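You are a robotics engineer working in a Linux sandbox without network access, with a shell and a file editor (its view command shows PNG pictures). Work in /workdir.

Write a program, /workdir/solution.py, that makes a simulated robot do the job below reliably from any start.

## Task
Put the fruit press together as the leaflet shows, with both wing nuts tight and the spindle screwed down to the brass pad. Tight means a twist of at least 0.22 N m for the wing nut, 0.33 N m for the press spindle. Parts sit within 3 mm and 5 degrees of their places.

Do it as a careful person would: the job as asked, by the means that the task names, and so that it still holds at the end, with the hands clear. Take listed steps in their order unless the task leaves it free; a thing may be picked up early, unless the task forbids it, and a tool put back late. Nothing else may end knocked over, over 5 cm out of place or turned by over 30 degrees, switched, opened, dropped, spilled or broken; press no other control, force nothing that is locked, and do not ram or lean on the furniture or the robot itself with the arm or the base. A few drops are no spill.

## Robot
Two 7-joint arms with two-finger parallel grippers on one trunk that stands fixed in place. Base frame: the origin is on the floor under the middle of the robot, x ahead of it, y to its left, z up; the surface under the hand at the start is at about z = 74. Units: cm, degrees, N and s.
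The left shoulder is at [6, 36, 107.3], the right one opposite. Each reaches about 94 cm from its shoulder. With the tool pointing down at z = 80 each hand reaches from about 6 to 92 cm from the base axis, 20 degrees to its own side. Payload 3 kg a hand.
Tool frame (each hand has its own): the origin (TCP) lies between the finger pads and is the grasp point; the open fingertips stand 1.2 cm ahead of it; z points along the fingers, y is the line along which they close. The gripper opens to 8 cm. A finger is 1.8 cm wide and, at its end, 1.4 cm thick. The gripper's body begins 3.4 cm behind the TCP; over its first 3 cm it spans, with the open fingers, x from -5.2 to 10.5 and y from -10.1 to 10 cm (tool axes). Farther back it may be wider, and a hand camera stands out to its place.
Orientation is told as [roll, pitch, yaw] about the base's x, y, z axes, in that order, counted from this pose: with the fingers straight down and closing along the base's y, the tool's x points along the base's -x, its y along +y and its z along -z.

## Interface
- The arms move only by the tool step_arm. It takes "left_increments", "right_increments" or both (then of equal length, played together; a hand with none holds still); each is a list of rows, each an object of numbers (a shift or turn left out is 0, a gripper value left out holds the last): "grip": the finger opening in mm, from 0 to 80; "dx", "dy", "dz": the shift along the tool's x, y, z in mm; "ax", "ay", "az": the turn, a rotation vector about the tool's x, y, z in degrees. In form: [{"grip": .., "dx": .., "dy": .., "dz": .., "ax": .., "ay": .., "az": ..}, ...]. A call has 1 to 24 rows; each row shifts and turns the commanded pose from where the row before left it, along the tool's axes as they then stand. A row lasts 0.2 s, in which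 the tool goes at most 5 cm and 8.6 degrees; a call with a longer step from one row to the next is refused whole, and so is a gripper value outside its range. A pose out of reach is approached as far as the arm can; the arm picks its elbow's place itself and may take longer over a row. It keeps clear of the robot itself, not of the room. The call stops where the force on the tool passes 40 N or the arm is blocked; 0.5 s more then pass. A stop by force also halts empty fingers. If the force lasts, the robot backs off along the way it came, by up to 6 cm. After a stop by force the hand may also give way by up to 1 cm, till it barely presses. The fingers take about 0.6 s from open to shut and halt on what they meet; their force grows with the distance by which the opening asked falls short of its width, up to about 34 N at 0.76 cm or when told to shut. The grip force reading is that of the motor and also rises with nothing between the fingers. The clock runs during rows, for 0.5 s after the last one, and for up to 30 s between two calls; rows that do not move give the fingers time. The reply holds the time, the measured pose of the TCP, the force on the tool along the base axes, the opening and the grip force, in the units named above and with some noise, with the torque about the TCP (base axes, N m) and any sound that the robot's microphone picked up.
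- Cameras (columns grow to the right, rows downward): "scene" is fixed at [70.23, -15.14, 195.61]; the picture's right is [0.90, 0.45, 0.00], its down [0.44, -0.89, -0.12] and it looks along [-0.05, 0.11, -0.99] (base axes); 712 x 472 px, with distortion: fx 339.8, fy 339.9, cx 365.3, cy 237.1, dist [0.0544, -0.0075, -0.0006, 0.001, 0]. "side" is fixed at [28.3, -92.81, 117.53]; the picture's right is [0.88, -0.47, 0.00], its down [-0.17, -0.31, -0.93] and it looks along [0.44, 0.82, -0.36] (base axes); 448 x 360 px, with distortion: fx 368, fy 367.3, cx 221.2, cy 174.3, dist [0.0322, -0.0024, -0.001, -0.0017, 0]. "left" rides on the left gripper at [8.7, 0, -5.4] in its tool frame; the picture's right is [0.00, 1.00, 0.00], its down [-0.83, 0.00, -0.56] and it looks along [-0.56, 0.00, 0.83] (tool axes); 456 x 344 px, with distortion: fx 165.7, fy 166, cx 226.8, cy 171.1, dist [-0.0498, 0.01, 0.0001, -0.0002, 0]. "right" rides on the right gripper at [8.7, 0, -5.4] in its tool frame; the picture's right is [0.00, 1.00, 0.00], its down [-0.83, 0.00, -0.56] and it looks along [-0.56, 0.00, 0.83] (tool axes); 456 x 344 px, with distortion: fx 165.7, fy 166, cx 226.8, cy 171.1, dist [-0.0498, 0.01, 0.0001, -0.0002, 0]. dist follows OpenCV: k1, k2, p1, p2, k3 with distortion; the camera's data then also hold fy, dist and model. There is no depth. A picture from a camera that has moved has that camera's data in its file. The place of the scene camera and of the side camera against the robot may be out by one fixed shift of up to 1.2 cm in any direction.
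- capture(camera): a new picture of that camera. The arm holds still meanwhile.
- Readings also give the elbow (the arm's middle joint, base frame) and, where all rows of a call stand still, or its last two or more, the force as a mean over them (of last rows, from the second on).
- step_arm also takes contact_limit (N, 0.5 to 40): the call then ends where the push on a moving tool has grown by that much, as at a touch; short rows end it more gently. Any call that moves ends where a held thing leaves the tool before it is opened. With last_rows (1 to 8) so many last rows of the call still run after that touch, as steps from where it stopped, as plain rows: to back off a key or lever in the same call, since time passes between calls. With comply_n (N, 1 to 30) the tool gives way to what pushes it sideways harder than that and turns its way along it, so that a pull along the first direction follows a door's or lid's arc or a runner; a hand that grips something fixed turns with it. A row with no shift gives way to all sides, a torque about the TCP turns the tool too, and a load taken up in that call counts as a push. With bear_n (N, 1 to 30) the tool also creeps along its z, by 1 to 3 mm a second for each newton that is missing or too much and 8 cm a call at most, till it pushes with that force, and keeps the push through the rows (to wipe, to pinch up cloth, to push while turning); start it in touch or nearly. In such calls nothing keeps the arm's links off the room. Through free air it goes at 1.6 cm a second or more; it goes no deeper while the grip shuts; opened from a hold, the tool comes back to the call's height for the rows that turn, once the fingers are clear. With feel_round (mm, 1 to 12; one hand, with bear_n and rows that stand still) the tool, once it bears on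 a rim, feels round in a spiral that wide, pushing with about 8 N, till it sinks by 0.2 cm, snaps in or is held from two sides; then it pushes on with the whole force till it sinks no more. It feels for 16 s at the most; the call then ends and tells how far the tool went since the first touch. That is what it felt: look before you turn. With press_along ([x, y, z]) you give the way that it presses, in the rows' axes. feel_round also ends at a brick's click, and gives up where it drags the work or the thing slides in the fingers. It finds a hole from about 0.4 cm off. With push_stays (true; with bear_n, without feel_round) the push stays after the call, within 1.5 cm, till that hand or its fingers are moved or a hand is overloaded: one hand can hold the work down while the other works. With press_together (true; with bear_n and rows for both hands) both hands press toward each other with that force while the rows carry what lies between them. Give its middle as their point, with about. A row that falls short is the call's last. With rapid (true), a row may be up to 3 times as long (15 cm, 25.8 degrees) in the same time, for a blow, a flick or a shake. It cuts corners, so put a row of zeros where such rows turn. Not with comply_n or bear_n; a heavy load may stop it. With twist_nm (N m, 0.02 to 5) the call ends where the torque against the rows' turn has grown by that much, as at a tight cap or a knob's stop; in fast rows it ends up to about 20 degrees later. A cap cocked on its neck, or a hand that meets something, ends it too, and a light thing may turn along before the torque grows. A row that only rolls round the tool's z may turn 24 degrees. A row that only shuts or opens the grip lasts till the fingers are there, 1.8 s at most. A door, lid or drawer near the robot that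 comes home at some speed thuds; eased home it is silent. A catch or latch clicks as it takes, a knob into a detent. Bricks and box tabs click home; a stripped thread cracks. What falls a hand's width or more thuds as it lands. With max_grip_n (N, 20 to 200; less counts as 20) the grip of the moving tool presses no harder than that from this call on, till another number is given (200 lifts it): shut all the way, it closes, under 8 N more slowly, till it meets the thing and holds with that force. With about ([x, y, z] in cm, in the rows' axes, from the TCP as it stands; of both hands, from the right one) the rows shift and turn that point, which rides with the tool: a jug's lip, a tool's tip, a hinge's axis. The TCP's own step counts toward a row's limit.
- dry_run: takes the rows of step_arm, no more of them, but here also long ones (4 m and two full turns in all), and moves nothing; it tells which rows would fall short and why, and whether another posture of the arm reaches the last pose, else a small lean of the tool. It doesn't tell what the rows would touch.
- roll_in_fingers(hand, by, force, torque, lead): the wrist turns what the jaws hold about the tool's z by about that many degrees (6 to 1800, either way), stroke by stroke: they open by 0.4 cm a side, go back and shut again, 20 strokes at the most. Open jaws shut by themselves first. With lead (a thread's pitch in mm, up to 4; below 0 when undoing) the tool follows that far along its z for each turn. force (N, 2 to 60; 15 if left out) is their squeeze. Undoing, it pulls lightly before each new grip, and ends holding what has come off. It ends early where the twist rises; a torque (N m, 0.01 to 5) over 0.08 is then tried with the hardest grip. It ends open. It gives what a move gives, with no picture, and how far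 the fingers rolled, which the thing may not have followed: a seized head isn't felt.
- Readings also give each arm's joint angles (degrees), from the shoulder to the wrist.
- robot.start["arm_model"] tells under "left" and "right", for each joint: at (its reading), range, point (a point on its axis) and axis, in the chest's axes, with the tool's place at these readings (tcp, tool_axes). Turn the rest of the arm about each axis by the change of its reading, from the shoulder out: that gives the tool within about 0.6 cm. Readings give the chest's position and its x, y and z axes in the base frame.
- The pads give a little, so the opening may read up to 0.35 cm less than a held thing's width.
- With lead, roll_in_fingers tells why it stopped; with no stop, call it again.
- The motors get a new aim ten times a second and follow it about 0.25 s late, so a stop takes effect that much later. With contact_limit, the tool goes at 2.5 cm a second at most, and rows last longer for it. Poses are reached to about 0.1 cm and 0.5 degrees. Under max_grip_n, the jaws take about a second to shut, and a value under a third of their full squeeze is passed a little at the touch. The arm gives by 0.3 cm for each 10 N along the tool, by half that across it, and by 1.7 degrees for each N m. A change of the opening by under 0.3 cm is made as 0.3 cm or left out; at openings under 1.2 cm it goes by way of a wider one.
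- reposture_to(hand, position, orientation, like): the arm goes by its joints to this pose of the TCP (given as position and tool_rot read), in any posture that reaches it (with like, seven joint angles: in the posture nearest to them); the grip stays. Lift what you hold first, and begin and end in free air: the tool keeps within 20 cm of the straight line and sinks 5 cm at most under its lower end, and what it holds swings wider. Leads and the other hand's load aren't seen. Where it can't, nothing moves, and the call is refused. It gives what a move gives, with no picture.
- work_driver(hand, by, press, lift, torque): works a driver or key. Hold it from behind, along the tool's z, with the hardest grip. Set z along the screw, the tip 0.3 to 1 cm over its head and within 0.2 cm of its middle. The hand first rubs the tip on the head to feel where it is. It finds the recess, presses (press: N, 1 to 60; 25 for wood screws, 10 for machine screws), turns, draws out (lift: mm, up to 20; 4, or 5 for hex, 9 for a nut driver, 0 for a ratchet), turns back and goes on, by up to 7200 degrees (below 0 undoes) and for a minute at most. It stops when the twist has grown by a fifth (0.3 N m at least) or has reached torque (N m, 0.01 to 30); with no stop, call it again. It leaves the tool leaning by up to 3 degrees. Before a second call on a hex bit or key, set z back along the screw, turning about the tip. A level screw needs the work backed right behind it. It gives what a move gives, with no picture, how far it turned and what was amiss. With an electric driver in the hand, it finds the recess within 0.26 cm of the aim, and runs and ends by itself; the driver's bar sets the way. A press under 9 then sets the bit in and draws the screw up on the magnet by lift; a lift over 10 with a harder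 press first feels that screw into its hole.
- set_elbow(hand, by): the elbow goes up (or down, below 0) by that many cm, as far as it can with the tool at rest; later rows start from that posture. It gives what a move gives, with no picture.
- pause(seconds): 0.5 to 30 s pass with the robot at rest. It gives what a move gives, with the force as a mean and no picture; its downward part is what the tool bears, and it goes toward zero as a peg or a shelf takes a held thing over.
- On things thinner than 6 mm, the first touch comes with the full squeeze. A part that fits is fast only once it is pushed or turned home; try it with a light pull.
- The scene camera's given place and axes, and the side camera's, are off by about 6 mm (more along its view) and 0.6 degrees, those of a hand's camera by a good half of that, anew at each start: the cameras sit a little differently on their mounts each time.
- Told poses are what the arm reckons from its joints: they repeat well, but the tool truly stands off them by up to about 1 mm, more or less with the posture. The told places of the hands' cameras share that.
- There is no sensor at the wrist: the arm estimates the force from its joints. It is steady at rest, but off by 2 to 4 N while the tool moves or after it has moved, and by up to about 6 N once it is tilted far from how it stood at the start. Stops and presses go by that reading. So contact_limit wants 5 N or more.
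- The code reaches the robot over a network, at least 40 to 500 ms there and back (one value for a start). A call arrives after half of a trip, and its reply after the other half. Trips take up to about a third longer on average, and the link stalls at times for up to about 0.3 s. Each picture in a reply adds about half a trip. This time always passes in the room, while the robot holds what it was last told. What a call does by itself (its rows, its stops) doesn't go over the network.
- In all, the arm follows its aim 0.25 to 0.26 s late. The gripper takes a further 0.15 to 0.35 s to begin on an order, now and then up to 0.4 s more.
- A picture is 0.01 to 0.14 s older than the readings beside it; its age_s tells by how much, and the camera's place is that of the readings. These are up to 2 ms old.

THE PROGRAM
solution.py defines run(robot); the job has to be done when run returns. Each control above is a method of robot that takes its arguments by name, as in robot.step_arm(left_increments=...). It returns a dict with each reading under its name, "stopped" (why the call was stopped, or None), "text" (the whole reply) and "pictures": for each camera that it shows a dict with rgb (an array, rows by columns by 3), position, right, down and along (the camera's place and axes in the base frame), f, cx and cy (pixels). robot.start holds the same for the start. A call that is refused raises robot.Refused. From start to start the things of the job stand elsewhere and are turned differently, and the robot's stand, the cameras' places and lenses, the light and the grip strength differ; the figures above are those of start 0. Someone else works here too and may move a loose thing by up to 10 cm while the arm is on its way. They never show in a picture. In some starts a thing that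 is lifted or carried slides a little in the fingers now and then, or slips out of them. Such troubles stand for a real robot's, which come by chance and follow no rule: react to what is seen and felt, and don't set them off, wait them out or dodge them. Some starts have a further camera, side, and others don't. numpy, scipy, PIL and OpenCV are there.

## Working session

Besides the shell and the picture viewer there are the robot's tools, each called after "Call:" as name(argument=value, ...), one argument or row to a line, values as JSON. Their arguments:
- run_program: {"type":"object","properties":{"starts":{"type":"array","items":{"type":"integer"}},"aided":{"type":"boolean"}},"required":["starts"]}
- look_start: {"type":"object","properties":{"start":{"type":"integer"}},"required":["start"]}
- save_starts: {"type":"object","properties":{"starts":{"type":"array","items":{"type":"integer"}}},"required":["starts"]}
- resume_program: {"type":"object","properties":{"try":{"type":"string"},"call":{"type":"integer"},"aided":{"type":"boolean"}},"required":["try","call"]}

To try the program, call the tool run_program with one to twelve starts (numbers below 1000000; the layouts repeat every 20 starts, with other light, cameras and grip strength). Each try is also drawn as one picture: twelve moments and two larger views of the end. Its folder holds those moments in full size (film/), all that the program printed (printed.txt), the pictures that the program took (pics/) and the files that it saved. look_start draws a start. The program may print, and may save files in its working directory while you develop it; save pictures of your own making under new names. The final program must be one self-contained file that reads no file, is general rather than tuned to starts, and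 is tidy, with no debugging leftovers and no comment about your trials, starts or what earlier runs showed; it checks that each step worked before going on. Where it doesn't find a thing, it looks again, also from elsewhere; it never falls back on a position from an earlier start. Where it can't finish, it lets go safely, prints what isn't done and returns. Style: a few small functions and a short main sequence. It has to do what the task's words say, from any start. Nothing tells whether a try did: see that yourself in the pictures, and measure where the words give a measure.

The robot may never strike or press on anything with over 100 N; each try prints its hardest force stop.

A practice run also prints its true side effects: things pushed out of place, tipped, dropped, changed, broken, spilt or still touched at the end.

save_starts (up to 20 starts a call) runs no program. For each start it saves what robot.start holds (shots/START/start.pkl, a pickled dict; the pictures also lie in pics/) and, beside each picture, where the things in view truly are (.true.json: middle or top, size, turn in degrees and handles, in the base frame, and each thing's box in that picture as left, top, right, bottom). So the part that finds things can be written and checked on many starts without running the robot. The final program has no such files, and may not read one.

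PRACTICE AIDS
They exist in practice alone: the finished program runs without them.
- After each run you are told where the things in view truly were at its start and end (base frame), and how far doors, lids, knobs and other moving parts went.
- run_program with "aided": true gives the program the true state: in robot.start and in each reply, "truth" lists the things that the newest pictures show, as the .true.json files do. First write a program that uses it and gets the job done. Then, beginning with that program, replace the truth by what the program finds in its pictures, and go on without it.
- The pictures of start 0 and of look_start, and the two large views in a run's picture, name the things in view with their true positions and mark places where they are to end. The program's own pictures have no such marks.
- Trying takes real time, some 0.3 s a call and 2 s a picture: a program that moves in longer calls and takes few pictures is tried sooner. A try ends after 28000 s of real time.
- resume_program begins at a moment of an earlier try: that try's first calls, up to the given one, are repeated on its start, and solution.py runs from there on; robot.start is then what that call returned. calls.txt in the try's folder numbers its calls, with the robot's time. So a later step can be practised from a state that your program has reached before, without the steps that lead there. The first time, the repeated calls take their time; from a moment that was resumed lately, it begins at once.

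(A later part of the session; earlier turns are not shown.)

```bash
cd /workdir && ls && wc -l src/*.py && cat build.sh && cat tmp/t46.py
```

```text
__pycache__
build.sh
pics
runs
shots
solution.py
src
src_025
src_031
src_032
src_033
src_034
start0
tmp
  277 src/a_geom.py
  142 src/b_view.py
  108 src/b_wplan.py
   68 src/b_xcloud.py
  154 src/c_arm.py
  397 src/d_bench.py
   58 src/dev.py
  343 src/e_hands.py
   93 src/f_screw.py
  221 src/g_job.py
 1861 total
#!/bin/bash
# usage: build.sh [state] exp.py
cd /workdir; cat src/[a-g]_*.py src/dev.py "$@" > solution.py; python3 -m py_compile solution.py
from mf import *
out=[];sl.print=lambda *a,**k:out.append(' '.join(map(str,a)))
sl.snapshot=lambda *a:None
for run in sys.argv[1:]:
    fs=sorted(glob.glob(f'runs/{run}/state_*.txt'));SS=[state(f) for f in fs];ts=[int(f[-9:-4])/10 for f in fs]+[9999]
    for k in range(len(SS)-1):
        B=fake_bench(SS[k]);B2=fake_bench(SS[k+1])
        for i in (6,10,11):
            if B.things[i].base is None and B2.things[i].base is not None:
                th=B.things[i];goal=B2.things[i].pose;th.local=None;A=B.right;A.load=th;A.held=inv(tool((0,0,2.2 if i==6 else 1.5)));A.knocked=False
                E=[mk(e,2.3 if i==6 else 1.7) for t,e in timed(run) if ts[k]<t<ts[k+1] and 'right' in e[0]]
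                E=[v for v in E if norm(v.hand[:2,3]-goal[:2,3])<1.5][:-1]
                for v in E:
                    out.clear();in_hand(B,A,v);print(run[-3:],th.name,*out)
```

```bash
cd /workdir && cat src/a_geom.py src/b_view.py
```

```text
import collections
import contextlib
import copy
import functools
import heapq
import itertools

import cv2
import numpy as np
from scipy.ndimage import map_coordinates
from scipy.spatial import ConvexHull, cKDTree
from scipy.spatial.transform import Rotation


# ---------------------------------------------------------------- poses (cm, degrees)

def frame(at=(0, 0, 0), yaw=0.0, pitch=0.0, roll=0.0):
    pose = np.eye(4)
    pose[:3, :3] = Rotation.from_euler("xyz", [roll, pitch, yaw], degrees=True).as_matrix()
    pose[:3, 3] = at
    return pose


def shift(x=0.0, y=0.0, z=0.0):
    pose = np.eye(4)
    pose[:3, 3] = x, y, z
    return pose


def nudge(six):
    """The pose that a shift and a rotation vector describe."""
    pose = shift(*six[:3])
    pose[:3, :3] = cv2.Rodrigues(np.radians(np.array(six[3:6], float)))[0]
    return pose


def up(pose, height):
    return shift(z=height) @ pose


def offset(a, b):
    """Shift and rotation vector from pose a to pose b, in the axes of a."""
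    step = inv(a) @ b
    return np.r_[step[:3, 3], Rotation.from_matrix(step[:3, :3]).as_rotvec(degrees=True)]


def carry(pose, points):
    return np.asarray(points, float) @ pose[:3, :3].T + pose[:3, 3]


def heading(pose):
    return np.degrees(np.arctan2(pose[1, 0] - pose[0, 1], pose[0, 0] + pose[1, 1]))


def lean(pose):
    return np.degrees(np.arccos(np.clip(pose[2, 2], -1, 1)))


def level(pose):
    return frame(pose[:3, 3], heading(pose))


def unrolled(pose):
    """A lying thing's pose, rolled about its z until its y is level."""
    return pose @ frame(yaw=np.degrees(np.arctan2(pose[2, 1], pose[2, 0])))


def apart(a, b):
    return norm(a[:3, 3] - b[:3, 3])


def wrap(angle, period=360.0):
    return (angle + period / 2) % period - period / 2


def polar(radius, angle, z=0.0):
    return np.array([radius * np.cos(np.radians(angle)), radius * np.sin(np.radians(angle)), z])


inv, norm = np.linalg.inv, np.linalg.norm
DOWN = np.diag([-1.0, 1.0, -1.0, 1.0])


def tool(at, yaw=0.0, pitch=0.0):
    """A hand that points down; a positive pitch raises its camera."""
    return frame(at, yaw, pitch) @ DOWN


# ---------------------------------------------------------------- solids

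def line(a, b, gap=0.3):
    """Points and directions along a straight edge, clear of its ends."""
    length = norm(np.subtract(b, a))
    trim = min(0.25, 0.3 * length) / length
    along = np.linspace(trim, 1 - trim, max(3, int(length / gap)))[:, None]
    return np.hstack([a + along * np.subtract(b, a), np.subtract(b, a) / length + 0 * along])


def circle(radius, at=(0, 0, 0), gap=0.3):
    angle = np.linspace(0, 2 * np.pi, max(20, int(2 * np.pi * radius / gap)), endpoint=False)
    c, s = np.cos(angle), np.sin(angle)
    return np.c_[at + radius * np.c_[c, s, 0 * c], -s, c, 0 * c]


def rectangle(x, y, pose):
    corners = carry(pose, np.array([(-1, -1, 0), (1, -1, 0), (1, 1, 0), (-1, 1, 0)]) * [x / 2, y / 2, 0])
    return np.vstack([line(corners[k - 1], corners[k]) for k in range(4)])


def slab(start, way, half):
    """Where rays enter and leave the layers between -half and half."""
    way = np.where(abs(way) < 1e-9, 1e-9, way)
    a, b = (-half - start) / way, (half - start) / way
    return np.minimum(a, b), np.maximum(a, b)


def outside(excess):
    return norm(np.maximum(excess, 0), axis=1) + np.minimum(excess.max(1), 0)


class Box:
    def __init__(self, x, y, z, pose=np.eye(4)):
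        spans = np.sort(np.array([s if np.ndim(s) else (-s / 2, s / 2) for s in (x, y, z)], float))
        self.pose = pose @ shift(*spans.mean(1))
        self.back = inv(self.pose)
        self.half = np.diff(spans)[:, 0] / 2

    def skin(self):
        axes = [np.linspace(-h, h, 2 + int(2 * h / 0.9)) for h in self.half]
        grid = np.stack(np.meshgrid(*axes), -1).reshape(-1, 3)
        return grid[(abs(grid) > self.half - 1e-6).any(1)]

    def distance(self, points):
        return outside(abs(points) - self.half)

    def hides(self, points, eye, grow):
        enter, leave = slab(points, eye - points, self.half + grow)
        return np.maximum(enter.max(1), 0) < np.minimum(leave.min(1), 1)

    def outline(self, eye):
        edges = [np.zeros((0, 6))]
        for k, a, b in itertools.product(range(3), (-1, 1), (-1, 1)):
            i, j = (k + 1) % 3, (k + 2) % 3
            if (a * eye[i] > self.half[i]) != (b * eye[j] > self.half[j]):
                ends = np.tile(self.half, (2, 1))
                ends[:, i], ends[:, j], ends[0, k] = a * self.half[i], b * self.half[j], -self.half[k]
                edges.append(line(*ends))
        return np.vstack(edges)


class Tube:
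    def __init__(self, radius, z, bore=0.0, pose=np.eye(4)):
        self.pose = pose @ shift(z=np.mean(z))
        self.back = inv(self.pose)
        self.radius, self.bore, self.half = radius, bore, (z[1] - z[0]) / 2

    def skin(self):
        levels = np.linspace(-self.half, self.half, 2 + int(2 * self.half / 0.9))
        return np.vstack([circle(r, (0, 0, z), 0.9)[:, :3] for z in levels for r in {self.radius, self.bore or self.radius}])

    def distance(self, points):
        r = norm(points[:, :2], axis=1)
        radial = np.maximum(r - self.radius, self.bore - r) if self.bore else r - self.radius
        return outside(np.c_[radial, abs(points[:, 2]) - self.half])

    def hides(self, points, eye, grow):
        way = eye - points
        a = (way[:, :2] ** 2).sum(1) + 1e-12
        middle = -(points[:, :2] * way[:, :2]).sum(1) / a
        miss = ((points[:, :2] + middle[:, None] * way[:, :2]) ** 2).sum(1)
        outer, inner = (np.sqrt(np.maximum(max(r, 0) ** 2 - miss, 0) / a) for r in (self.radius + grow, self.bore - grow))
        enter, leave = slab(points[:, 2], way[:, 2], self.half + grow)
        enter, leave = np.maximum(np.maximum(enter, 0), middle - outer), np.minimum(np.minimum(leave, 1), middle + outer)
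        return (enter < leave) & ~((enter > middle - inner) & (leave < middle + inner))

    def outline(self, eye):
        edges = [np.zeros((0, 6))]
        for end, (radius, side) in itertools.product((-1, 1), ((self.radius, 1), (self.bore, -1))):
            if radius:
                rim = circle(radius, (0, 0, end * self.half))
                wall_seen = side * ((eye - rim[:, :3])[:, :2] * rim[:, :2]).sum(1) > 0
                edges.append(rim[wall_seen != (end * eye[2] > self.half)])
        if norm(eye[:2]) > self.radius:
            for side in (-1, 1):
                angle = np.degrees(np.arctan2(eye[1], eye[0]) + side * np.arccos(self.radius / norm(eye[:2])))
                edges.append(line(polar(self.radius, angle, -self.half), polar(self.radius, angle, self.half)))
        return np.vstack(edges)


class Shape:
    """Solids, and the rims of the dark holes in their upper faces."""

    def __init__(self, solids, holes=(), drawn=None):
        self.solids, self.drawn = solids, solids[:drawn]
        self.holes = np.vstack([np.zeros((0, 6)), *holes])
        self.skin = np.vstack([carry(s.pose, s.skin()) for s in solids])
        self.low, self.high = self.skin.min(0), self.skin.max(0)
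        self.middle = (self.low + self.high) / 2

    def distance(self, points):
        return np.min([s.distance(carry(s.back, points)) for s in self.solids], axis=0)

    def hides(self, points, eye, grow):
        return np.any([s.hides(carry(s.back, points), carry(s.back, eye), grow) for s in self.solids], axis=0)

    def edges(self, eye):
        """The edges seen from an eye: rows of point, direction and a flag for the rim of a hole."""
        facing = eye[2] - self.holes[:, 2] > 0.15 * norm(eye - self.holes[:, :3], axis=1)
        rows = [np.c_[self.holes, np.ones(len(self.holes))][facing]]
        for solid in self.drawn:
            edge = solid.outline(carry(solid.back, eye))
            rows.append(np.c_[carry(solid.pose, edge[:, :3]), edge[:, 3:] @ solid.pose[:3, :3].T, np.zeros(len(edge))])
        rows = np.vstack(rows)
        return rows[~self.hides(rows[:, :3], eye, -0.02)]


class Backdrop(Shape):
    """A thing that also blots out the edges in front of it, being of the same colour."""

    def hides(self, points, eye, grow):
        return super().hides(3 * points - 2 * eye, eye, grow)


def joined(parts):
    """One shape from several (shape, pose) pairs."""
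    solids, holes = [], []
    for shape, pose in parts:
        holes.append(np.c_[carry(pose, shape.holes[:, :3]), shape.holes[:, 3:] @ pose[:3, :3].T])
        for solid in map(copy.copy, shape.drawn):
            solid.pose, solid.back = pose @ solid.pose, inv(pose @ solid.pose)
            solids.append(solid)
    return Shape(solids, holes)


# ---------------------------------------------------------------- the parts, each with its origin under its middle

TABLE = 74.0
ROD, FLOOR, SHOULDER, ROD_TOP = 9.2, 3.0, 15.2, 17.8
RODS = [shift(x=side * ROD) for side in (1, -1)]
SOCKETS = [frame(polar(6.0, angle, 0.4), angle - 90) for angle in range(15, 360, 30)]
SLOTS = [shift(4.6 * (k - 2.5), row, 0.6) for row in (3, -3) for k in range(6)]
ACROSS = frame(roll=90)

PAN = Shape([Tube(11.97, (2.5, 4.38), 11.5)]
            + [Tube(0.7, (FLOOR + 3, SHOULDER), pose=rod) for rod in RODS]
            + [Tube(0.4, (SHOULDER, ROD_TOP), pose=rod) for rod in RODS]
            + [Tube(0.7, (FLOOR, FLOOR + 3), pose=rod) for rod in RODS] + [Tube(11.5, (2.4, FLOOR))]
            + [Box(2.4, (side * 12, side * 14.3), (2.5, 4.0)) for side in (1, -1)], drawn=5)
RIM, POSTS = Shape(PAN.solids[:1]), Shape(PAN.solids[1:5])
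TIPS = Shape([Tube(0.76, (SHOULDER - 0.11, SHOULDER - 0.1), pose=rod) for rod in RODS] + PAN.solids[3:5], drawn=2)
RING = Shape([Tube(7.24, (0, 2.0), 5.08)] + [Tube(1.4, (0, 0.8), 0.8, rod) for rod in RODS],
             [rectangle(2.48, 1.08, socket @ shift(z=1.6)) for socket in SOCKETS])
RACK = Shape([Box(27.85, 9.93, (0, 2.6))], [rectangle(2.65, 1.25, slot @ shift(z=2.0)) for slot in SLOTS])
STAVE = Shape([Box(2.32, 0.98, (0, 9.96))])
HOOP = Shape([Tube(7.14, (0, 1.43), 5.05)])
RAM = Shape([Tube(4.81, (0, 1.78)), Tube(1.9, (1.8, 10.8))], [circle(1.24, (0, 0, 10.8), 0.2)])
PAD = Shape([Tube(1.18, (0, 1.52))])
BAR = Shape([Box(22.0, 3.2, (0, 1.6))],
            [circle(0.7, (0, 0, 1.6), 0.15)] + [circle(0.47, (side * ROD, 0, 1.6)) for side in (1, -1)])
NUT = Shape([Tube(0.88, (0, 1.2))] + [Tube(0.63, (-0.17, 0.17), pose=shift(side * 1.44, 0, 1.39) @ ACROSS) for side in (1, -1)],
            [circle(0.41, (0, 0, 1.2))])
BLOCK = Shape([Box(6.0, 6.0, (0, 3.6))], [circle(0.8, (0, 0, 3.6), 0.15)])
SPINDLE = Shape([Tube(0.72, (-4.93, 4.93), pose=shift(z=7.55) @ ACROSS), Tube(1.19, (6.5, 8.57)), Tube(0.66, (0.6, 6.5)),
                 Tube(0.5, (0, 0.6))])
LYING = frame((7.52, 0, 0.59), pitch=-84.8)
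LEAFLET = Shape([Box((0, 1), 42, (0, 33), frame(pitch=28)), Box((0, 16), 42, (0, 0.5))])

PALM = Shape([Box(4.4, 20.4, (-7, -3.4)), Box(6.4, 20.4, (-11.5, -7)), Box((-5.2, -2), 3.2, (-8.6, -4.2)),
              Box((7.8, 11.3), 2.8, (-8.2, -4.2)), Box((2, 8), 1.2, (-9.5, -6.5)), Tube(4.5, (-22, -11.5)),
              Box((-2, 7), (-9, 0), (-16, -11.5)), Tube(5.5, (-29, -22))])


@functools.lru_cache
def fingers(opening):
    layers = ((1.8, 0, 1.4, -0.7, 1.2), (2.1, 0.6, 2.2, -1.9, -0.7), (2.1, 0.6, 2.7, -3.5, -1.9))
    return Shape([Box(width, (side * (opening / 2 + inner), side * (opening / 2 + outer)), (back, front))
                  for side in (1, -1) for width, inner, outer, back, front in layers])


# ---------------------------------------------------------------- pictures

MOUNT = np.array([[0, -0.8273, -0.5618, 8.65], [1, 0, 0, 0], [0, -0.5618, 0.8273, -5.35], [0, 0, 0, 1.0]])


class View:
    """One picture, with the camera that took it."""

    def __init__(self, picture, arm=None):
        self.arm, self.told = arm, np.eye(4)
        self.raw = picture, arm and (arm.pose.copy(), arm.opening, arm.side)  # dev
        axes = np.array([picture[key] for key in ("right", "down", "along")], float).T
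        self.told[:3, :3], self.told[:3, 3] = Rotation.from_matrix(axes).as_matrix(), picture["position"]
        self.focal = np.array([picture["f"], picture.get("fy", picture["f"])])
        self.centre = np.array([picture["cx"], picture["cy"]])
        self.dist = np.array(picture.get("dist", np.zeros(5)), float)
        self.rgb = np.asarray(picture["rgb"], np.float32)
        self.soft = cv2.GaussianBlur(self.rgb, (0, 0), 0.5)
        self.light = cv2.GaussianBlur((self.rgb / 255) ** 2.2, (0, 0), 0.5)
        self.hand = arm.pose.copy() if arm else None
        self.jaws = fingers(arm.opening) if arm else None

    @property
    def camera(self):
        return self.told @ self.arm.skew if self.arm else self.told

    def pixels(self, points, camera=None):
        seen = carry(inv(self.camera if camera is None else camera), points)
        x, y = (seen[:, :2] / np.maximum(seen[:, 2:], 0.5)).T
        r, (k1, k2, p1, p2, k3) = np.minimum(x * x + y * y, 4.0), self.dist
        gain = 1 + r * (k1 + r * (k2 + r * k3))
        bent = np.c_[x * gain + 2 * p1 * x * y + p2 * (r + 2 * x * x), y * gain + p1 * (r + 2 * y * y) + 2 * p2 * x * y]
        return bent * self.focal + self.centre

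    def shows(self, points, others=()):
        """Which points lie in the picture, behind neither the hand nor the other (shape, pose) pairs."""
        eye, pixels = self.camera[:3, 3], self.pixels(points)
        shown = ((pixels > 4) & (pixels < np.array(self.rgb.shape[1::-1]) - 5)).all(1)
        shown &= carry(inv(self.camera), points)[:, 2] > 1
        if self.arm:
            way = carry(inv(self.hand), points) - carry(inv(self.hand), eye)
            shown &= way[:, 2] > -0.36 * way[:, 0]
            others = [*others, (self.jaws, self.hand)]
        for shape, pose in others:
            shown &= ~shape.hides(carry(inv(pose), points), carry(inv(pose), eye), 0.15)
        return shown

    def profiles(self, image, pixels, normals, steps):
        side = np.c_[-normals[:, 1], normals[:, 0]]
        spots = (pixels[:, None, None] + steps[:, None, None] * normals[:, None, None]
                 + np.array([-0.8, 0, 0.8])[:, None] * side[:, None, None])
        return np.stack([map_coordinates(image[..., k], [spots[..., 1], spots[..., 0]], order=1, mode="nearest").mean(2)
                         for k in range(3)], -1)

    def snap(self, pixels, normals, dark, reach):
        """How far along its normal each point's nearest clear edge lies, and how strong it is."""
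        steps = np.arange(-reach - 1.25, reach + 1.3, 0.25)
        profile = self.profiles(self.soft, pixels, normals, steps)
        change = profile[:, 6:] - profile[:, :-6]
        bright = (profile[:, 6:] + profile[:, :-6]).mean(2) / 2
        slope = np.where(dark[:, None], change.sum(2) / np.sqrt(3), norm(change, axis=2)) * np.sqrt(100 / (bright + 20))
        peak = (slope[:, 1:-1] >= slope[:, :-2]) & (slope[:, 1:-1] >= slope[:, 2:])
        score = np.where(peak, slope[:, 1:-1] * np.exp(-0.5 * (steps[4:-4] / reach) ** 2), 0)
        found = steps[4:-4][score.argmax(1)]
        steps = np.arange(-1.75, 1.8, 0.25)
        profile = self.profiles(self.light, pixels + found[:, None] * normals, normals, steps)
        slope = (np.diff(profile, axis=1) * (profile[:, -4] - profile[:, 3])[:, None]).sum(2)
        slope = np.maximum(slope - 0.3 * slope.max(1, keepdims=True), 0) + 1e-12
        return found + slope @ (steps[1:] - 0.125) / slope.sum(1), score.max(1)

    def match(self, shape, pose, reach, others):
        """The shape's visible edge points, their normals in the picture, and where and how clearly they show."""
        edges = shape.edges(carry(inv(pose), self.camera[:3, 3]))
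        edges = edges[self.shows(carry(pose, edges[:, :3]), others)]
        pixels = self.pixels(carry(pose, edges[:, :3]))
        along = self.pixels(carry(pose, edges[:, :3] + 0.01 * edges[:, 3:6])) - pixels
        normals = np.c_[-along[:, 1], along[:, 0]] / norm(along, axis=1)[:, None]
        found, strength = self.snap(pixels, normals, edges[:, 6] > 0, reach)
        weight = np.clip((strength - 6) / 20, 0, 1) * np.where(edges[:, 6] > 0, 1.5, 1.0)
        return edges[:, :3], normals, pixels + found[:, None] * normals, weight


def solve(misfit, weight, start, spread, tolerance):
    """Robust Gauss-Newton steps, with the unknowns drawn toward zero within their spread."""
    x, free = start.copy(), np.flatnonzero(spread)
    error = misfit(x)
    slope = np.stack([(misfit(x + 1e-3 * np.eye(len(x))[k]) - error) / 1e-3 for k in free], 1)
    for widen in (3, 2, 1, 1, 1):
        now = error + slope @ (x - start)[free]
        trust = weight / (1 + (now / (tolerance * widen)) ** 2) / (2.5 * tolerance) ** 2
        stiffness = slope.T * trust @ slope + np.diag(spread[free] ** -2.0)
        x[free] -= np.linalg.solve(stiffness, slope.T @ (trust * now) + x[free] / spread[free] ** 2)
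    return x


STANDING = (1.5, 1.5, 0.04, 0, 0, 10)
SKEW = (0.4, 0.4, 0.4, 0.5, 0.5, 0.5)


def fit(shape, guess, views, spread=STANDING, reach=5, others=(), calibrate=False, pivot=None):
    """The pose at which the shape's edges meet those in the views, and the share of them that does.
    The spread counts in the axes of the pivot. With calibrate, the camera's error on its mount is found as well."""
    arm, x = views[0].arm, np.zeros(12)
    pivot = guess if pivot is None else pivot
    rest = inv(pivot) @ guess
    spread = np.r_[spread, np.multiply(SKEW, calibrate)].astype(float)
    if calibrate:
        x[6:] = offset(np.eye(4), arm.skew)
    for radius in [*np.geomspace(reach, 1.5, 2 + int(reach / 1.3)), 1.5]:
        matches = [view.match(shape, pivot @ nudge(x) @ rest, radius, others) for view in views]
        weight = np.concatenate([match[3] for match in matches])
        if (weight > 0).sum() < 8:
            return guess, 0.0

        def misfit(x):
            pose, skew = pivot @ nudge(x) @ rest, nudge(x[6:])
            return np.concatenate([((view.pixels(carry(pose, points), view.told @ skew if calibrate else None) - found) * normals).sum(1)
                                   for view, (points, normals, found, _) in zip(views, matches)])

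        x = solve(misfit, weight, x, spread, max(0.25, radius / 5))
        if calibrate:
            arm.skew = nudge(x[6:])
    return pivot @ nudge(x) @ rest, np.mean((abs(misfit(x)) < 0.8) & (weight > 0.1))


def best(results):
    """Of several poses with their scores, the best."""
    return max(results, key=lambda result: result[1], default=(None, 0))


def outdoes(shape, pose, rival, view, others):
    """Whether a picture bears out a pose far better than a rival, at those edges where the two differ."""
    def share(pose, rival):
        points, normals, found, weight = view.match(shape, pose, 1.5, others)
        pixels = view.pixels(carry(pose, points))
        own = abs(((view.pixels(carry(rival, points)) - pixels) * normals).sum(1)) > 1.3
        shown = (abs(((found - pixels) * normals).sum(1)) < 0.8) & (weight > 0.1)
        return (shown[own].sum() + 1) / (own.sum() + 2)

    return share(pose, rival) > share(rival, pose) + 0.5
```

```bash
cd /workdir && cat src/b_wplan.py src/b_xcloud.py src/c_arm.py
```

```text
# ---------------------------------------------------------------- finding things by their colours

CELL = 1 / 3


def ramp(value, low, high):
    return np.clip((value - low) / (high - low), 0, 1)


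def table_colour(view):
    grid = np.mgrid[25:105:1.5, -65:65:1.5, TABLE:TABLE + 1].reshape(3, -1).T
    u, v = view.pixels(grid[view.shows(grid)]).astype(int).T
    colours = np.vstack([view.soft[v, u], view.soft[-8, ::40]])
    grey = colours[(np.ptp(colours, axis=1) < 0.2 * colours.max(1)) & (colours.max(1) > 90)]
    return np.median(grey if len(grey) else colours, axis=0)


def tones(rgb, table):
    """How much each cell looks like each of the materials."""
    r, g, b = np.moveaxis(np.log((rgb + 8) / (table + 8)), -1, 0).astype(np.float32)
    red, brass = ramp(r - 2 * g + b, 0.2, 0.45), ramp(g - b - 1.6 * (r - g), 0.1, 0.28)
    wood = ramp(g - b, 0.05, 0.12) * ramp(r - g, 0.03, 0.08) * (1 - red) * (1 - brass)
    tinted = np.maximum(np.maximum(red, brass), wood)
    around = cv2.medianBlur(np.clip(160 + 100 * g, 0, 255).astype(np.uint8), 19) / np.float32(100) - 1.6
    odd = ramp(abs(g - around), 0.05, 0.25)
    return dict(red=red, brass=brass, wood=wood, oak=wood * ramp(r - b, 0.3, 0.4), tinted=tinted, steel=odd * (1 - tinted),
                pale=np.maximum(wood * ramp(r, -0.2, 0), ramp(r, 0.1, 0.25) * ramp(r - b, 0.03, 0.1) * (1 - red)),
                hole=ramp(cv2.morphologyEx(g, cv2.MORPH_BLACKHAT, cv2.getStructuringElement(cv2.MORPH_ELLIPSE, (5, 5))), 0.05, 0.5),
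                dark=ramp(-r, 0.35, 0.65) * (1 - ramp(r - g, 0.12, 0.25)),
                bare=(1 - odd) * (1 - tinted) * (1 - ramp(abs(g + 0.05), 0.25, 0.45)) * (1 - ramp(g - r, 0.05, 0.12)))


class Plan:
    """What several views show of a stretch of the table, as seen from straight above at any height."""

    def __init__(self, views, middle, half):
        self.views, self.tables, self.layers = views, [table_colour(view) for view in views], {}
        self.corner = np.subtract(middle[:2], half)
        self.count = (2 * np.broadcast_to(half, 2)).astype(int)
        self.cells = np.moveaxis(np.indices(3 * self.count), 0, -1) * CELL + self.corner

    def layer(self, z):
        if z not in self.layers:
            grid = np.mgrid[:self.count[0], :self.count[1], :1].reshape(3, -1).T + np.r_[self.corner + CELL, TABLE + z]
            sums, total = {}, 1e-6
            for view, table in zip(self.views, self.tables):
                way = view.camera[:3, 3] - grid
                weight = view.shows(grid) * np.maximum(way[:, 2], 0) ** 2 / norm(way, axis=1) ** 4 * 1e3
                maps = np.c_[view.pixels(grid), weight].reshape(*self.count, 3).astype(np.float32)
                maps[..., 2] = cv2.erode(maps[..., 2], np.ones((2, 2)))
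                u, v, weight = cv2.split(cv2.resize(maps, None, fx=3, fy=3))
                for name, tone in tones(cv2.remap(view.soft, u, v, cv2.INTER_LINEAR, borderMode=cv2.BORDER_REPLICATE), table).items():
                    sums[name] = sums.get(name, 0) + weight * tone
                total = total + weight
            self.layers[z] = {name: value / total for name, value in sums.items()}
        return self.layers[z]

    def score(self, marks, yaw):
        total = 0
        for tone, z, weight, points in marks:
            cells = np.round(carry(frame(yaw=yaw), points[:, :3])[:, :2] / CELL).astype(int)
            size = abs(cells).max()
            kernel = np.zeros((2 * size + 1,) * 2, np.float32)
            np.add.at(kernel, tuple((cells + size).T), weight / len(cells))
            total = total + cv2.filter2D(self.layer(z)[tone], -1, kernel, borderType=cv2.BORDER_CONSTANT)
        return total

    def peaks(self, marks, yaws, handicap, count):
        """The places on the table where the marks fit best, given a handicap for each cell, and their scores."""
        scores = np.array([self.score(marks, yaw) for yaw in yaws]) - handicap
        for _ in range(count):
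            k, i, j = np.unravel_index(scores.argmax(), scores.shape)
            yield frame((*self.cells[i, j], TABLE), yaws[k]), scores[k, i, j]
            scores[:, norm(self.cells - self.cells[i, j], axis=2) < 6] = -9


def rounds(*radii, at=(0, 0, 0)):
    return np.vstack([circle(radius, at, 0.7) for radius in radii])


def frames(*sizes):
    return np.vstack([rectangle(x, y, np.eye(4)) for x, y in sizes])


EYES = np.vstack([rounds(1.1, at=rod[:3, 3]) for rod in RODS])
FIGURES = {5.5: (2.9, (16, 4, -12)), 14.1: (7.5, (15.6, 5.5, -5, -15.2)), 22.4: (11.9, (15.6, 5.5, -5, -15.2))}
MARKS = {
    "leaflet": [("tinted", z, weight, np.vstack([rounds(*radii, at=(x, y, 0)) for y in row]))
                for z, (x, row) in FIGURES.items() for weight, radii in ((0.5, (0.5, 1.2)), (-0.5, (5,)))],
    "pan": [("red", 3.6, 1, rounds(9.3, 10.3, 11.3)), ("red", 3.6, -1, rounds(13.2))],
    "ring": [("dark", 1.6, 0.7, rounds(5.6, 6.7)), ("dark", 0.8, 0.3, EYES), ("dark", 1.6, -1, rounds(2, 3.5, 11.8))],
    "rack": [("wood", 2.6, 1, frames((26.5, 8.6), (24, 2))), ("wood", 2.6, -0.6, frames((31, 12.5)))],
    "hoop": [("red", 1.6, 1, rounds(5.7, 6.5)), ("red", 1.6, -1, rounds(2, 4, 8.2))],
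    "ram": [("wood", 1.6, 0.8, rounds(2.5, 4.2)), ("wood", 10.8, 0.2, rounds(1.5)), ("wood", 1.6, -0.8, rounds(6, 7)),
            ("dark", 3.6, -0.3, rounds(0.3))],
    "pad": [("brass", 1.6, 1, rounds(0.3, 0.7)), ("tinted", 0.8, -1, rounds(2.2, 2.8))],
    "bar": [("red", 1.6, 1, frames((21, 2.2))), ("red", 1.6, -1, frames((24, 5.4)))],
    "block": [("pale", 3.6, 0.7, frames((4.8, 4.8), (3.4, 3.4))), ("pale", 3.6, -0.4, rounds(0.3)), ("bare", 1.6, 0.3, frames((9, 9))),
              ("pale", 3.6, -0.3, frames((7.6, 7.6))), ("bare", 3.6, -0.4, rounds(0.3))],
    "spindle": [("dark", 8, 0.75, frames((0.6, 8.6))), ("dark", 8, 0.25, rounds(0.7)), ("dark", 8, -1, frames((4.4, 12)))],
    "nut": [("steel", 1.2, 0.3, rounds(0.7)), ("steel", 1.6, 0.2, line((-2, 0, 0), (2, 0, 0))), ("hole", 1.2, 0.4, rounds(0.1)),
            ("hole", 1.2, -0.4, rounds(0.8)), ("bare", 1.2, 0.3, rounds(2.7, 3.3)), ("tinted", 1.2, -1, rounds(0.7, 1.6)),
            ("steel", 1.2, -0.6, rounds(2.7, 3.3)), ("dark", 1.2, -0.6, rounds(2.7))],
}
LYING_MARKS = [("dark", 1.6, 0.7, frames((0.6, 8.6))), ("steel", 0.8, 0.3, line((2, 0, 0), (7, 0, 0))),
               ("dark", 1.6, -0.7, frames((4.4, 12))), ("steel", 0.8, -0.3, line((-3, 0, 0), (-7, 0, 0)))]


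# ---------------------------------------------------------------- finding a thing that lies anyhow

CUBE, CUBES = 0.4, (90, 90, 56)


class Cloud:
    """How much each small cube over a stretch of the table looks like a thing of that shape and tone.
    What the other things hide counts neither way, and what those of a like colour explain counts little."""

    def __init__(self, views, shape, tone, others, alike, middle):
        self.corner, self.shape, self.random = np.r_[middle[:2] - 18, TABLE - 1.4], shape, np.random.default_rng(0)
        cubes = np.indices(CUBES).reshape(3, -1).T * CUBE + self.corner
        votes = np.array([map_coordinates(tones(view.soft, table_colour(view))[tone], view.pixels(cubes).T[::-1], order=0)
                          for view in views])
        likely = (votes.sum(0) > 1.3) & (cubes[:, 2] > TABLE)
        self.cubes, total, count = cubes[likely], 0, 0
        for view, vote in zip(views, votes[:, likely]):
            eye, shown = view.camera[:3, 3], view.shows(self.cubes, others)
            behind = eye + (self.cubes - eye) * (eye[2] - TABLE) / np.maximum(eye[2] - self.cubes[:, 2:], 0.1)
            total, count = total + shown * (vote * np.where(view.shows(behind, alike), 2, 1.15) - 1), count + shown
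        self.values = np.where(count > 0, total / np.maximum(count, len(views) / 2), -0.5)
        self.volume = np.full(CUBES, -1.0)
        self.volume[likely.reshape(CUBES)] = self.values
        points = self.random.uniform(shape.low - 1.5, shape.high + 1.5, (20000, 3))
        depth = shape.distance(points)
        self.core, self.shell = points[depth < -0.1][:120], points[(depth > 0.9) & (depth < 1.5)][:120]

    def scores(self, poses):
        """For each pose, how well the cloud fills the shape and leaves its surroundings free."""
        def values(points):
            cells = (poses[:, :3, :3] @ points.T + poses[:, :3, 3:] - self.corner[:, None]) / CUBE
            return map_coordinates(self.volume, cells.swapaxes(0, 1), order=1, cval=-0.3)

        return values(self.core).mean(1) - np.maximum(values(self.shell), 0).mean(1)

    def shaken(self, poses, size):
        """The poses, each turned and shifted at random about a point of the shape."""
        steps, pivots = np.tile(np.eye(4), (len(poses), 1, 1)), self.random.choice(self.core, len(poses))
        steps[:, :3, :3] = Rotation.from_rotvec(self.random.normal(0, 0.25 * size, (len(poses), 3))).as_matrix()
        steps[:, :3, 3] = pivots - (steps[:, :3, :3] @ pivots[..., None])[..., 0] + self.random.normal(0, 0.5 * size, pivots.shape)
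        return poses @ steps

    def candidates(self, steepest, count=10):
        """Poses that fit the cloud well, differ from each other and lean by no more than that angle."""
        def rated(poses):
            return np.where(poses[:, 2, 2] >= np.cos(np.radians(steepest)), self.scores(poses), -np.inf)

        if not len(self.values) or self.values.max() < 0.2:
            return []
        weights, poses = np.maximum(self.values, 0) ** 2, np.tile(np.eye(4), (8000, 1, 1))
        poses[:, :3, :3] = Rotation.from_quat(self.random.normal(size=(len(poses), 4))).as_matrix()
        poses[:, :3, 3] = (self.random.choice(self.cubes, len(poses), p=weights / weights.sum())
                           - (poses[:, :3, :3] @ self.random.choice(self.core, len(poses))[..., None])[..., 0])
        poses = poses[np.argsort(-rated(poses))[:200]]
        scores = rated(poses)
        for size in np.geomspace(1.5, 0.15, 150):
            tried = self.shaken(poses, size)
            new = rated(tried)
            poses, scores = np.where((new > scores)[:, None, None], tried, poses), np.maximum(new, scores)
        found = []
        for pose in poses[np.argsort(-scores)]:
            if all(self.shape.distance(carry(inv(other) @ pose, self.shape.skin)).max() > 0.35 for other in found):
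                found.append(pose)
            if len(found) == count:
                break
        return found


# ---------------------------------------------------------------- the arms

class Setback(Exception):
    """A step did not go as planned."""


class NoWay(Setback):
    """An arm cannot take a thing from where it is to where it should go."""


class Arm:
    def __init__(self, robot, side):
        self.robot, self.side, self.skew = robot, side, np.eye(4)
        self.sign = 1 if side == "left" else -1
        self.shoulder = np.add(robot.start["chest position"], (6, 36 * self.sign, 0))
        self.read(robot.start)
        self.aim, self.settled = self.pose.copy(), 1
        self.load, self.held, self.knocked, self.busy, self.calibrated = None, None, False, True, False

    def read(self, reply):
        self.reply = reply
        roll, pitch, yaw = reply[self.side + "_tool_rot"]
        self.pose = frame(reply[self.side + "_position"], yaw, pitch, roll) @ DOWN
        self.opening = reply[self.side + "_opening"]
        self.force = np.array(reply[self.side + "_ft_force"], float)
        self.torque = np.array(reply[self.side + "_torque"], float)

    def order(self, control, **arguments):
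        try:
            self.read(control(**arguments))
        except self.robot.Refused as refusal:
            raise Setback(f"the {self.side} arm refused a move ({refusal})")

    def send(self, rows, **options):
        """Plays rows and keeps track of the commanded pose. Tells why they stopped, or None."""
        for first in range(0, len(rows), 24):
            batch, before = rows[first:first + 24], self.pose
            self.order(self.robot.step_arm, **{self.side + "_increments": batch}, **options)
            for row in batch:
                six = np.array([row.get(key, 0.0) for key in ("dx", "dy", "dz", "ax", "ay", "az")])
                self.aim = self.aim @ nudge(six / [10, 10, 10, 1, 1, 1])
            miss = offset(self.aim, self.pose)
            if self.reply["stopped"] or norm(miss[:3]) > 1.5 or norm(miss[3:]) > 5:
                self.aim, self.settled = self.pose.copy(), 1
            if self.reply["stopped"]: show(self, "  STOP")  # dev
            if self.load and self.opening < 0.3:
                thing, self.load = self.load, None
                thing.lose((before + self.pose)[:2, 3] / 2)
                raise Setback(f"the {thing.name} has slipped out of the fingers")
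            if self.reply["stopped"]:
                return self.reply["stopped"]
        return None

    def rows(self, poses):
        rows, last = [], self.aim
        for pose in poses:
            six = offset(last, pose) * [10, 10, 10, 1, 1, 1]
            rows.append(dict(zip(("dx", "dy", "dz", "ax", "ay", "az"), map(float, six))))
            last = pose
        return rows

    def azimuth(self, pose):
        way = pose[:3, 3] - self.shoulder
        return np.degrees(np.arctan2(way[1], way[0]))

    def angles(self, pose):
        """The hand's tilt about the base's x and y, and its yaw in the turn that the wrist can take."""
        yaw = self.azimuth(pose) - 45 * self.sign + self.twist(pose)
        return np.r_[offset(np.eye(4), pose @ DOWN @ frame(yaw=-yaw))[3:5], yaw]

    def stretch(self, pose):
        """How far the wrist has to be from the shoulder, less what the arm can span."""
        way = carry(inv(pose), self.shoulder) + (0, 0, 20.7)
        return np.hypot(norm(way[:2]) - 8.8, way[2]) - 71.9

    def twist(self, pose):
        """How far the wrist is turned from the middle of its range."""
        return wrap(heading(pose @ DOWN) - self.azimuth(pose) + 45 * self.sign)

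    def within_reach(self, pose, spare=2.5):
        while self.stretch(pose) > -spare and norm(pose[:2, 3] - self.shoulder[:2]) > 30:
            pose = shift(*polar(-0.5, self.azimuth(pose))) @ pose
        while self.stretch(pose) < -50:
            pose = up(pose, 1)
        return pose

    def reaches(self, poses):
        """Asks the robot whether the hand could pass through these poses."""
        steps = [step for a, b in zip((self.aim, *poses), poses) for step in self.path(a, b)[::-12][::-1]]
        try:
            reply = self.robot.dry_run(**{self.side + "_increments": self.rows(steps[-24:])})
        except self.robot.Refused:
            return True
        if any("would fall short" in key for key in reply): print("dry", reply["text"][:300])  # dev
        return not any("would fall short" in key for key in reply)

    def path(self, start, end, pace=4.0):
        """Poses along a straight line, eased at both ends."""
        first, last = (np.r_[pose[:3, 3], self.angles(pose)] for pose in (start, end))
        change = last - first
        if norm(offset(start, end)[3:]) < 25:
            change[5] = wrap(change[5])
        count = max(norm(change[:3]) / pace, (norm(change[3:5]) + abs(change[5])) / 8.3)
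        weights = np.ones(1) if count < 0.5 else np.r_[0.5, np.ones(max(0, int(np.ceil(count)) - 1)), 0.5]
        return [nudge([*six[:5], 0]) @ frame(yaw=six[5]) @ DOWN for six in first + np.outer(np.cumsum(weights) / weights.sum(), change)]

    def move(self, *poses, pace=4.0, grip=None, **options):
        steps = [step for a, b in zip((self.aim, *poses), poses) for step in self.path(a, b, pace)]
        rows = self.rows(steps)
        if grip is not None:
            rows[0]["grip"] = float(10 * grip)
        return self.send(rows, **options)

    def go(self, *poses, pace=4.0, grip=None):
        """A move through free air."""
        stopped = self.move(*poses, pace=pace, grip=grip)
        miss = offset(poses[-1], self.pose)
        if stopped or norm(miss[:3]) > 0.6 or norm(miss[3:]) > 2.5:
            print(self.reply["text"][:600], miss)  # dev
            raise Setback(f"the {self.side} hand did not arrive ({stopped or 'out of reach'})")
        self.settled = min(self.settled + 1, 8)
        self.aim = self.aim @ nudge(offset(self.aim, self.pose) / self.settled)

    def raise_elbow(self):
        """Undoes the elbow's slow drift to the side, which would wind the shoulder up to its end."""
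        swing, lift, swivel = self.reply[self.side + "_joint angles"][:3]
        if self.load or lean(self.pose @ DOWN) > 35:
            return
        if max(abs(swivel), abs(swing + self.sign * self.azimuth(self.pose))) > 65 and self.pose[0, 3] < 72:
            self.unwind()
        elif abs(swivel) > 20 and abs(lift) > 12:
            self.order(self.robot.set_elbow, hand=self.side, by=20)
            self.aim, self.settled = self.pose.copy(), 1
            print("  elbow", swing, lift, swivel, self.reply[self.side + "_joint angles"][:3])  # dev

    def unwind(self):
        """Rises high over everything, and goes by the joints into a posture with the elbow up."""
        before = self.reply[self.side + "_joint angles"]  # dev
        self.move(up(self.aim, max(0, TABLE + 33 - self.aim[2, 3])))
        high = self.within_reach(tool((*self.pose[:2, 3], TABLE + 33), heading(self.pose @ DOWN)))
        like = [-self.sign * self.azimuth(high), -15, 0, 135, 0, 60, np.clip(self.sign * self.twist(high) - 45, -200, 110)]
        self.order(self.robot.reposture_to, hand=self.side, position=high[:3, 3].tolist(), orientation=[0, 0, float(heading(high @ DOWN))],
                   like=list(map(float, like)))
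        self.aim, self.settled = self.pose.copy(), 1
        print("  unwind", before, self.reply[self.side + "_joint angles"], six(self.pose @ DOWN), self.reply["stopped"])  # dev

    def grip(self, opening, **options):
        self.send([{"grip": float(10 * opening)}], **options)

    def look(self):
        self.send([{}])
        return View(self.robot.capture(camera=self.side)["pictures"][self.side], self)
```

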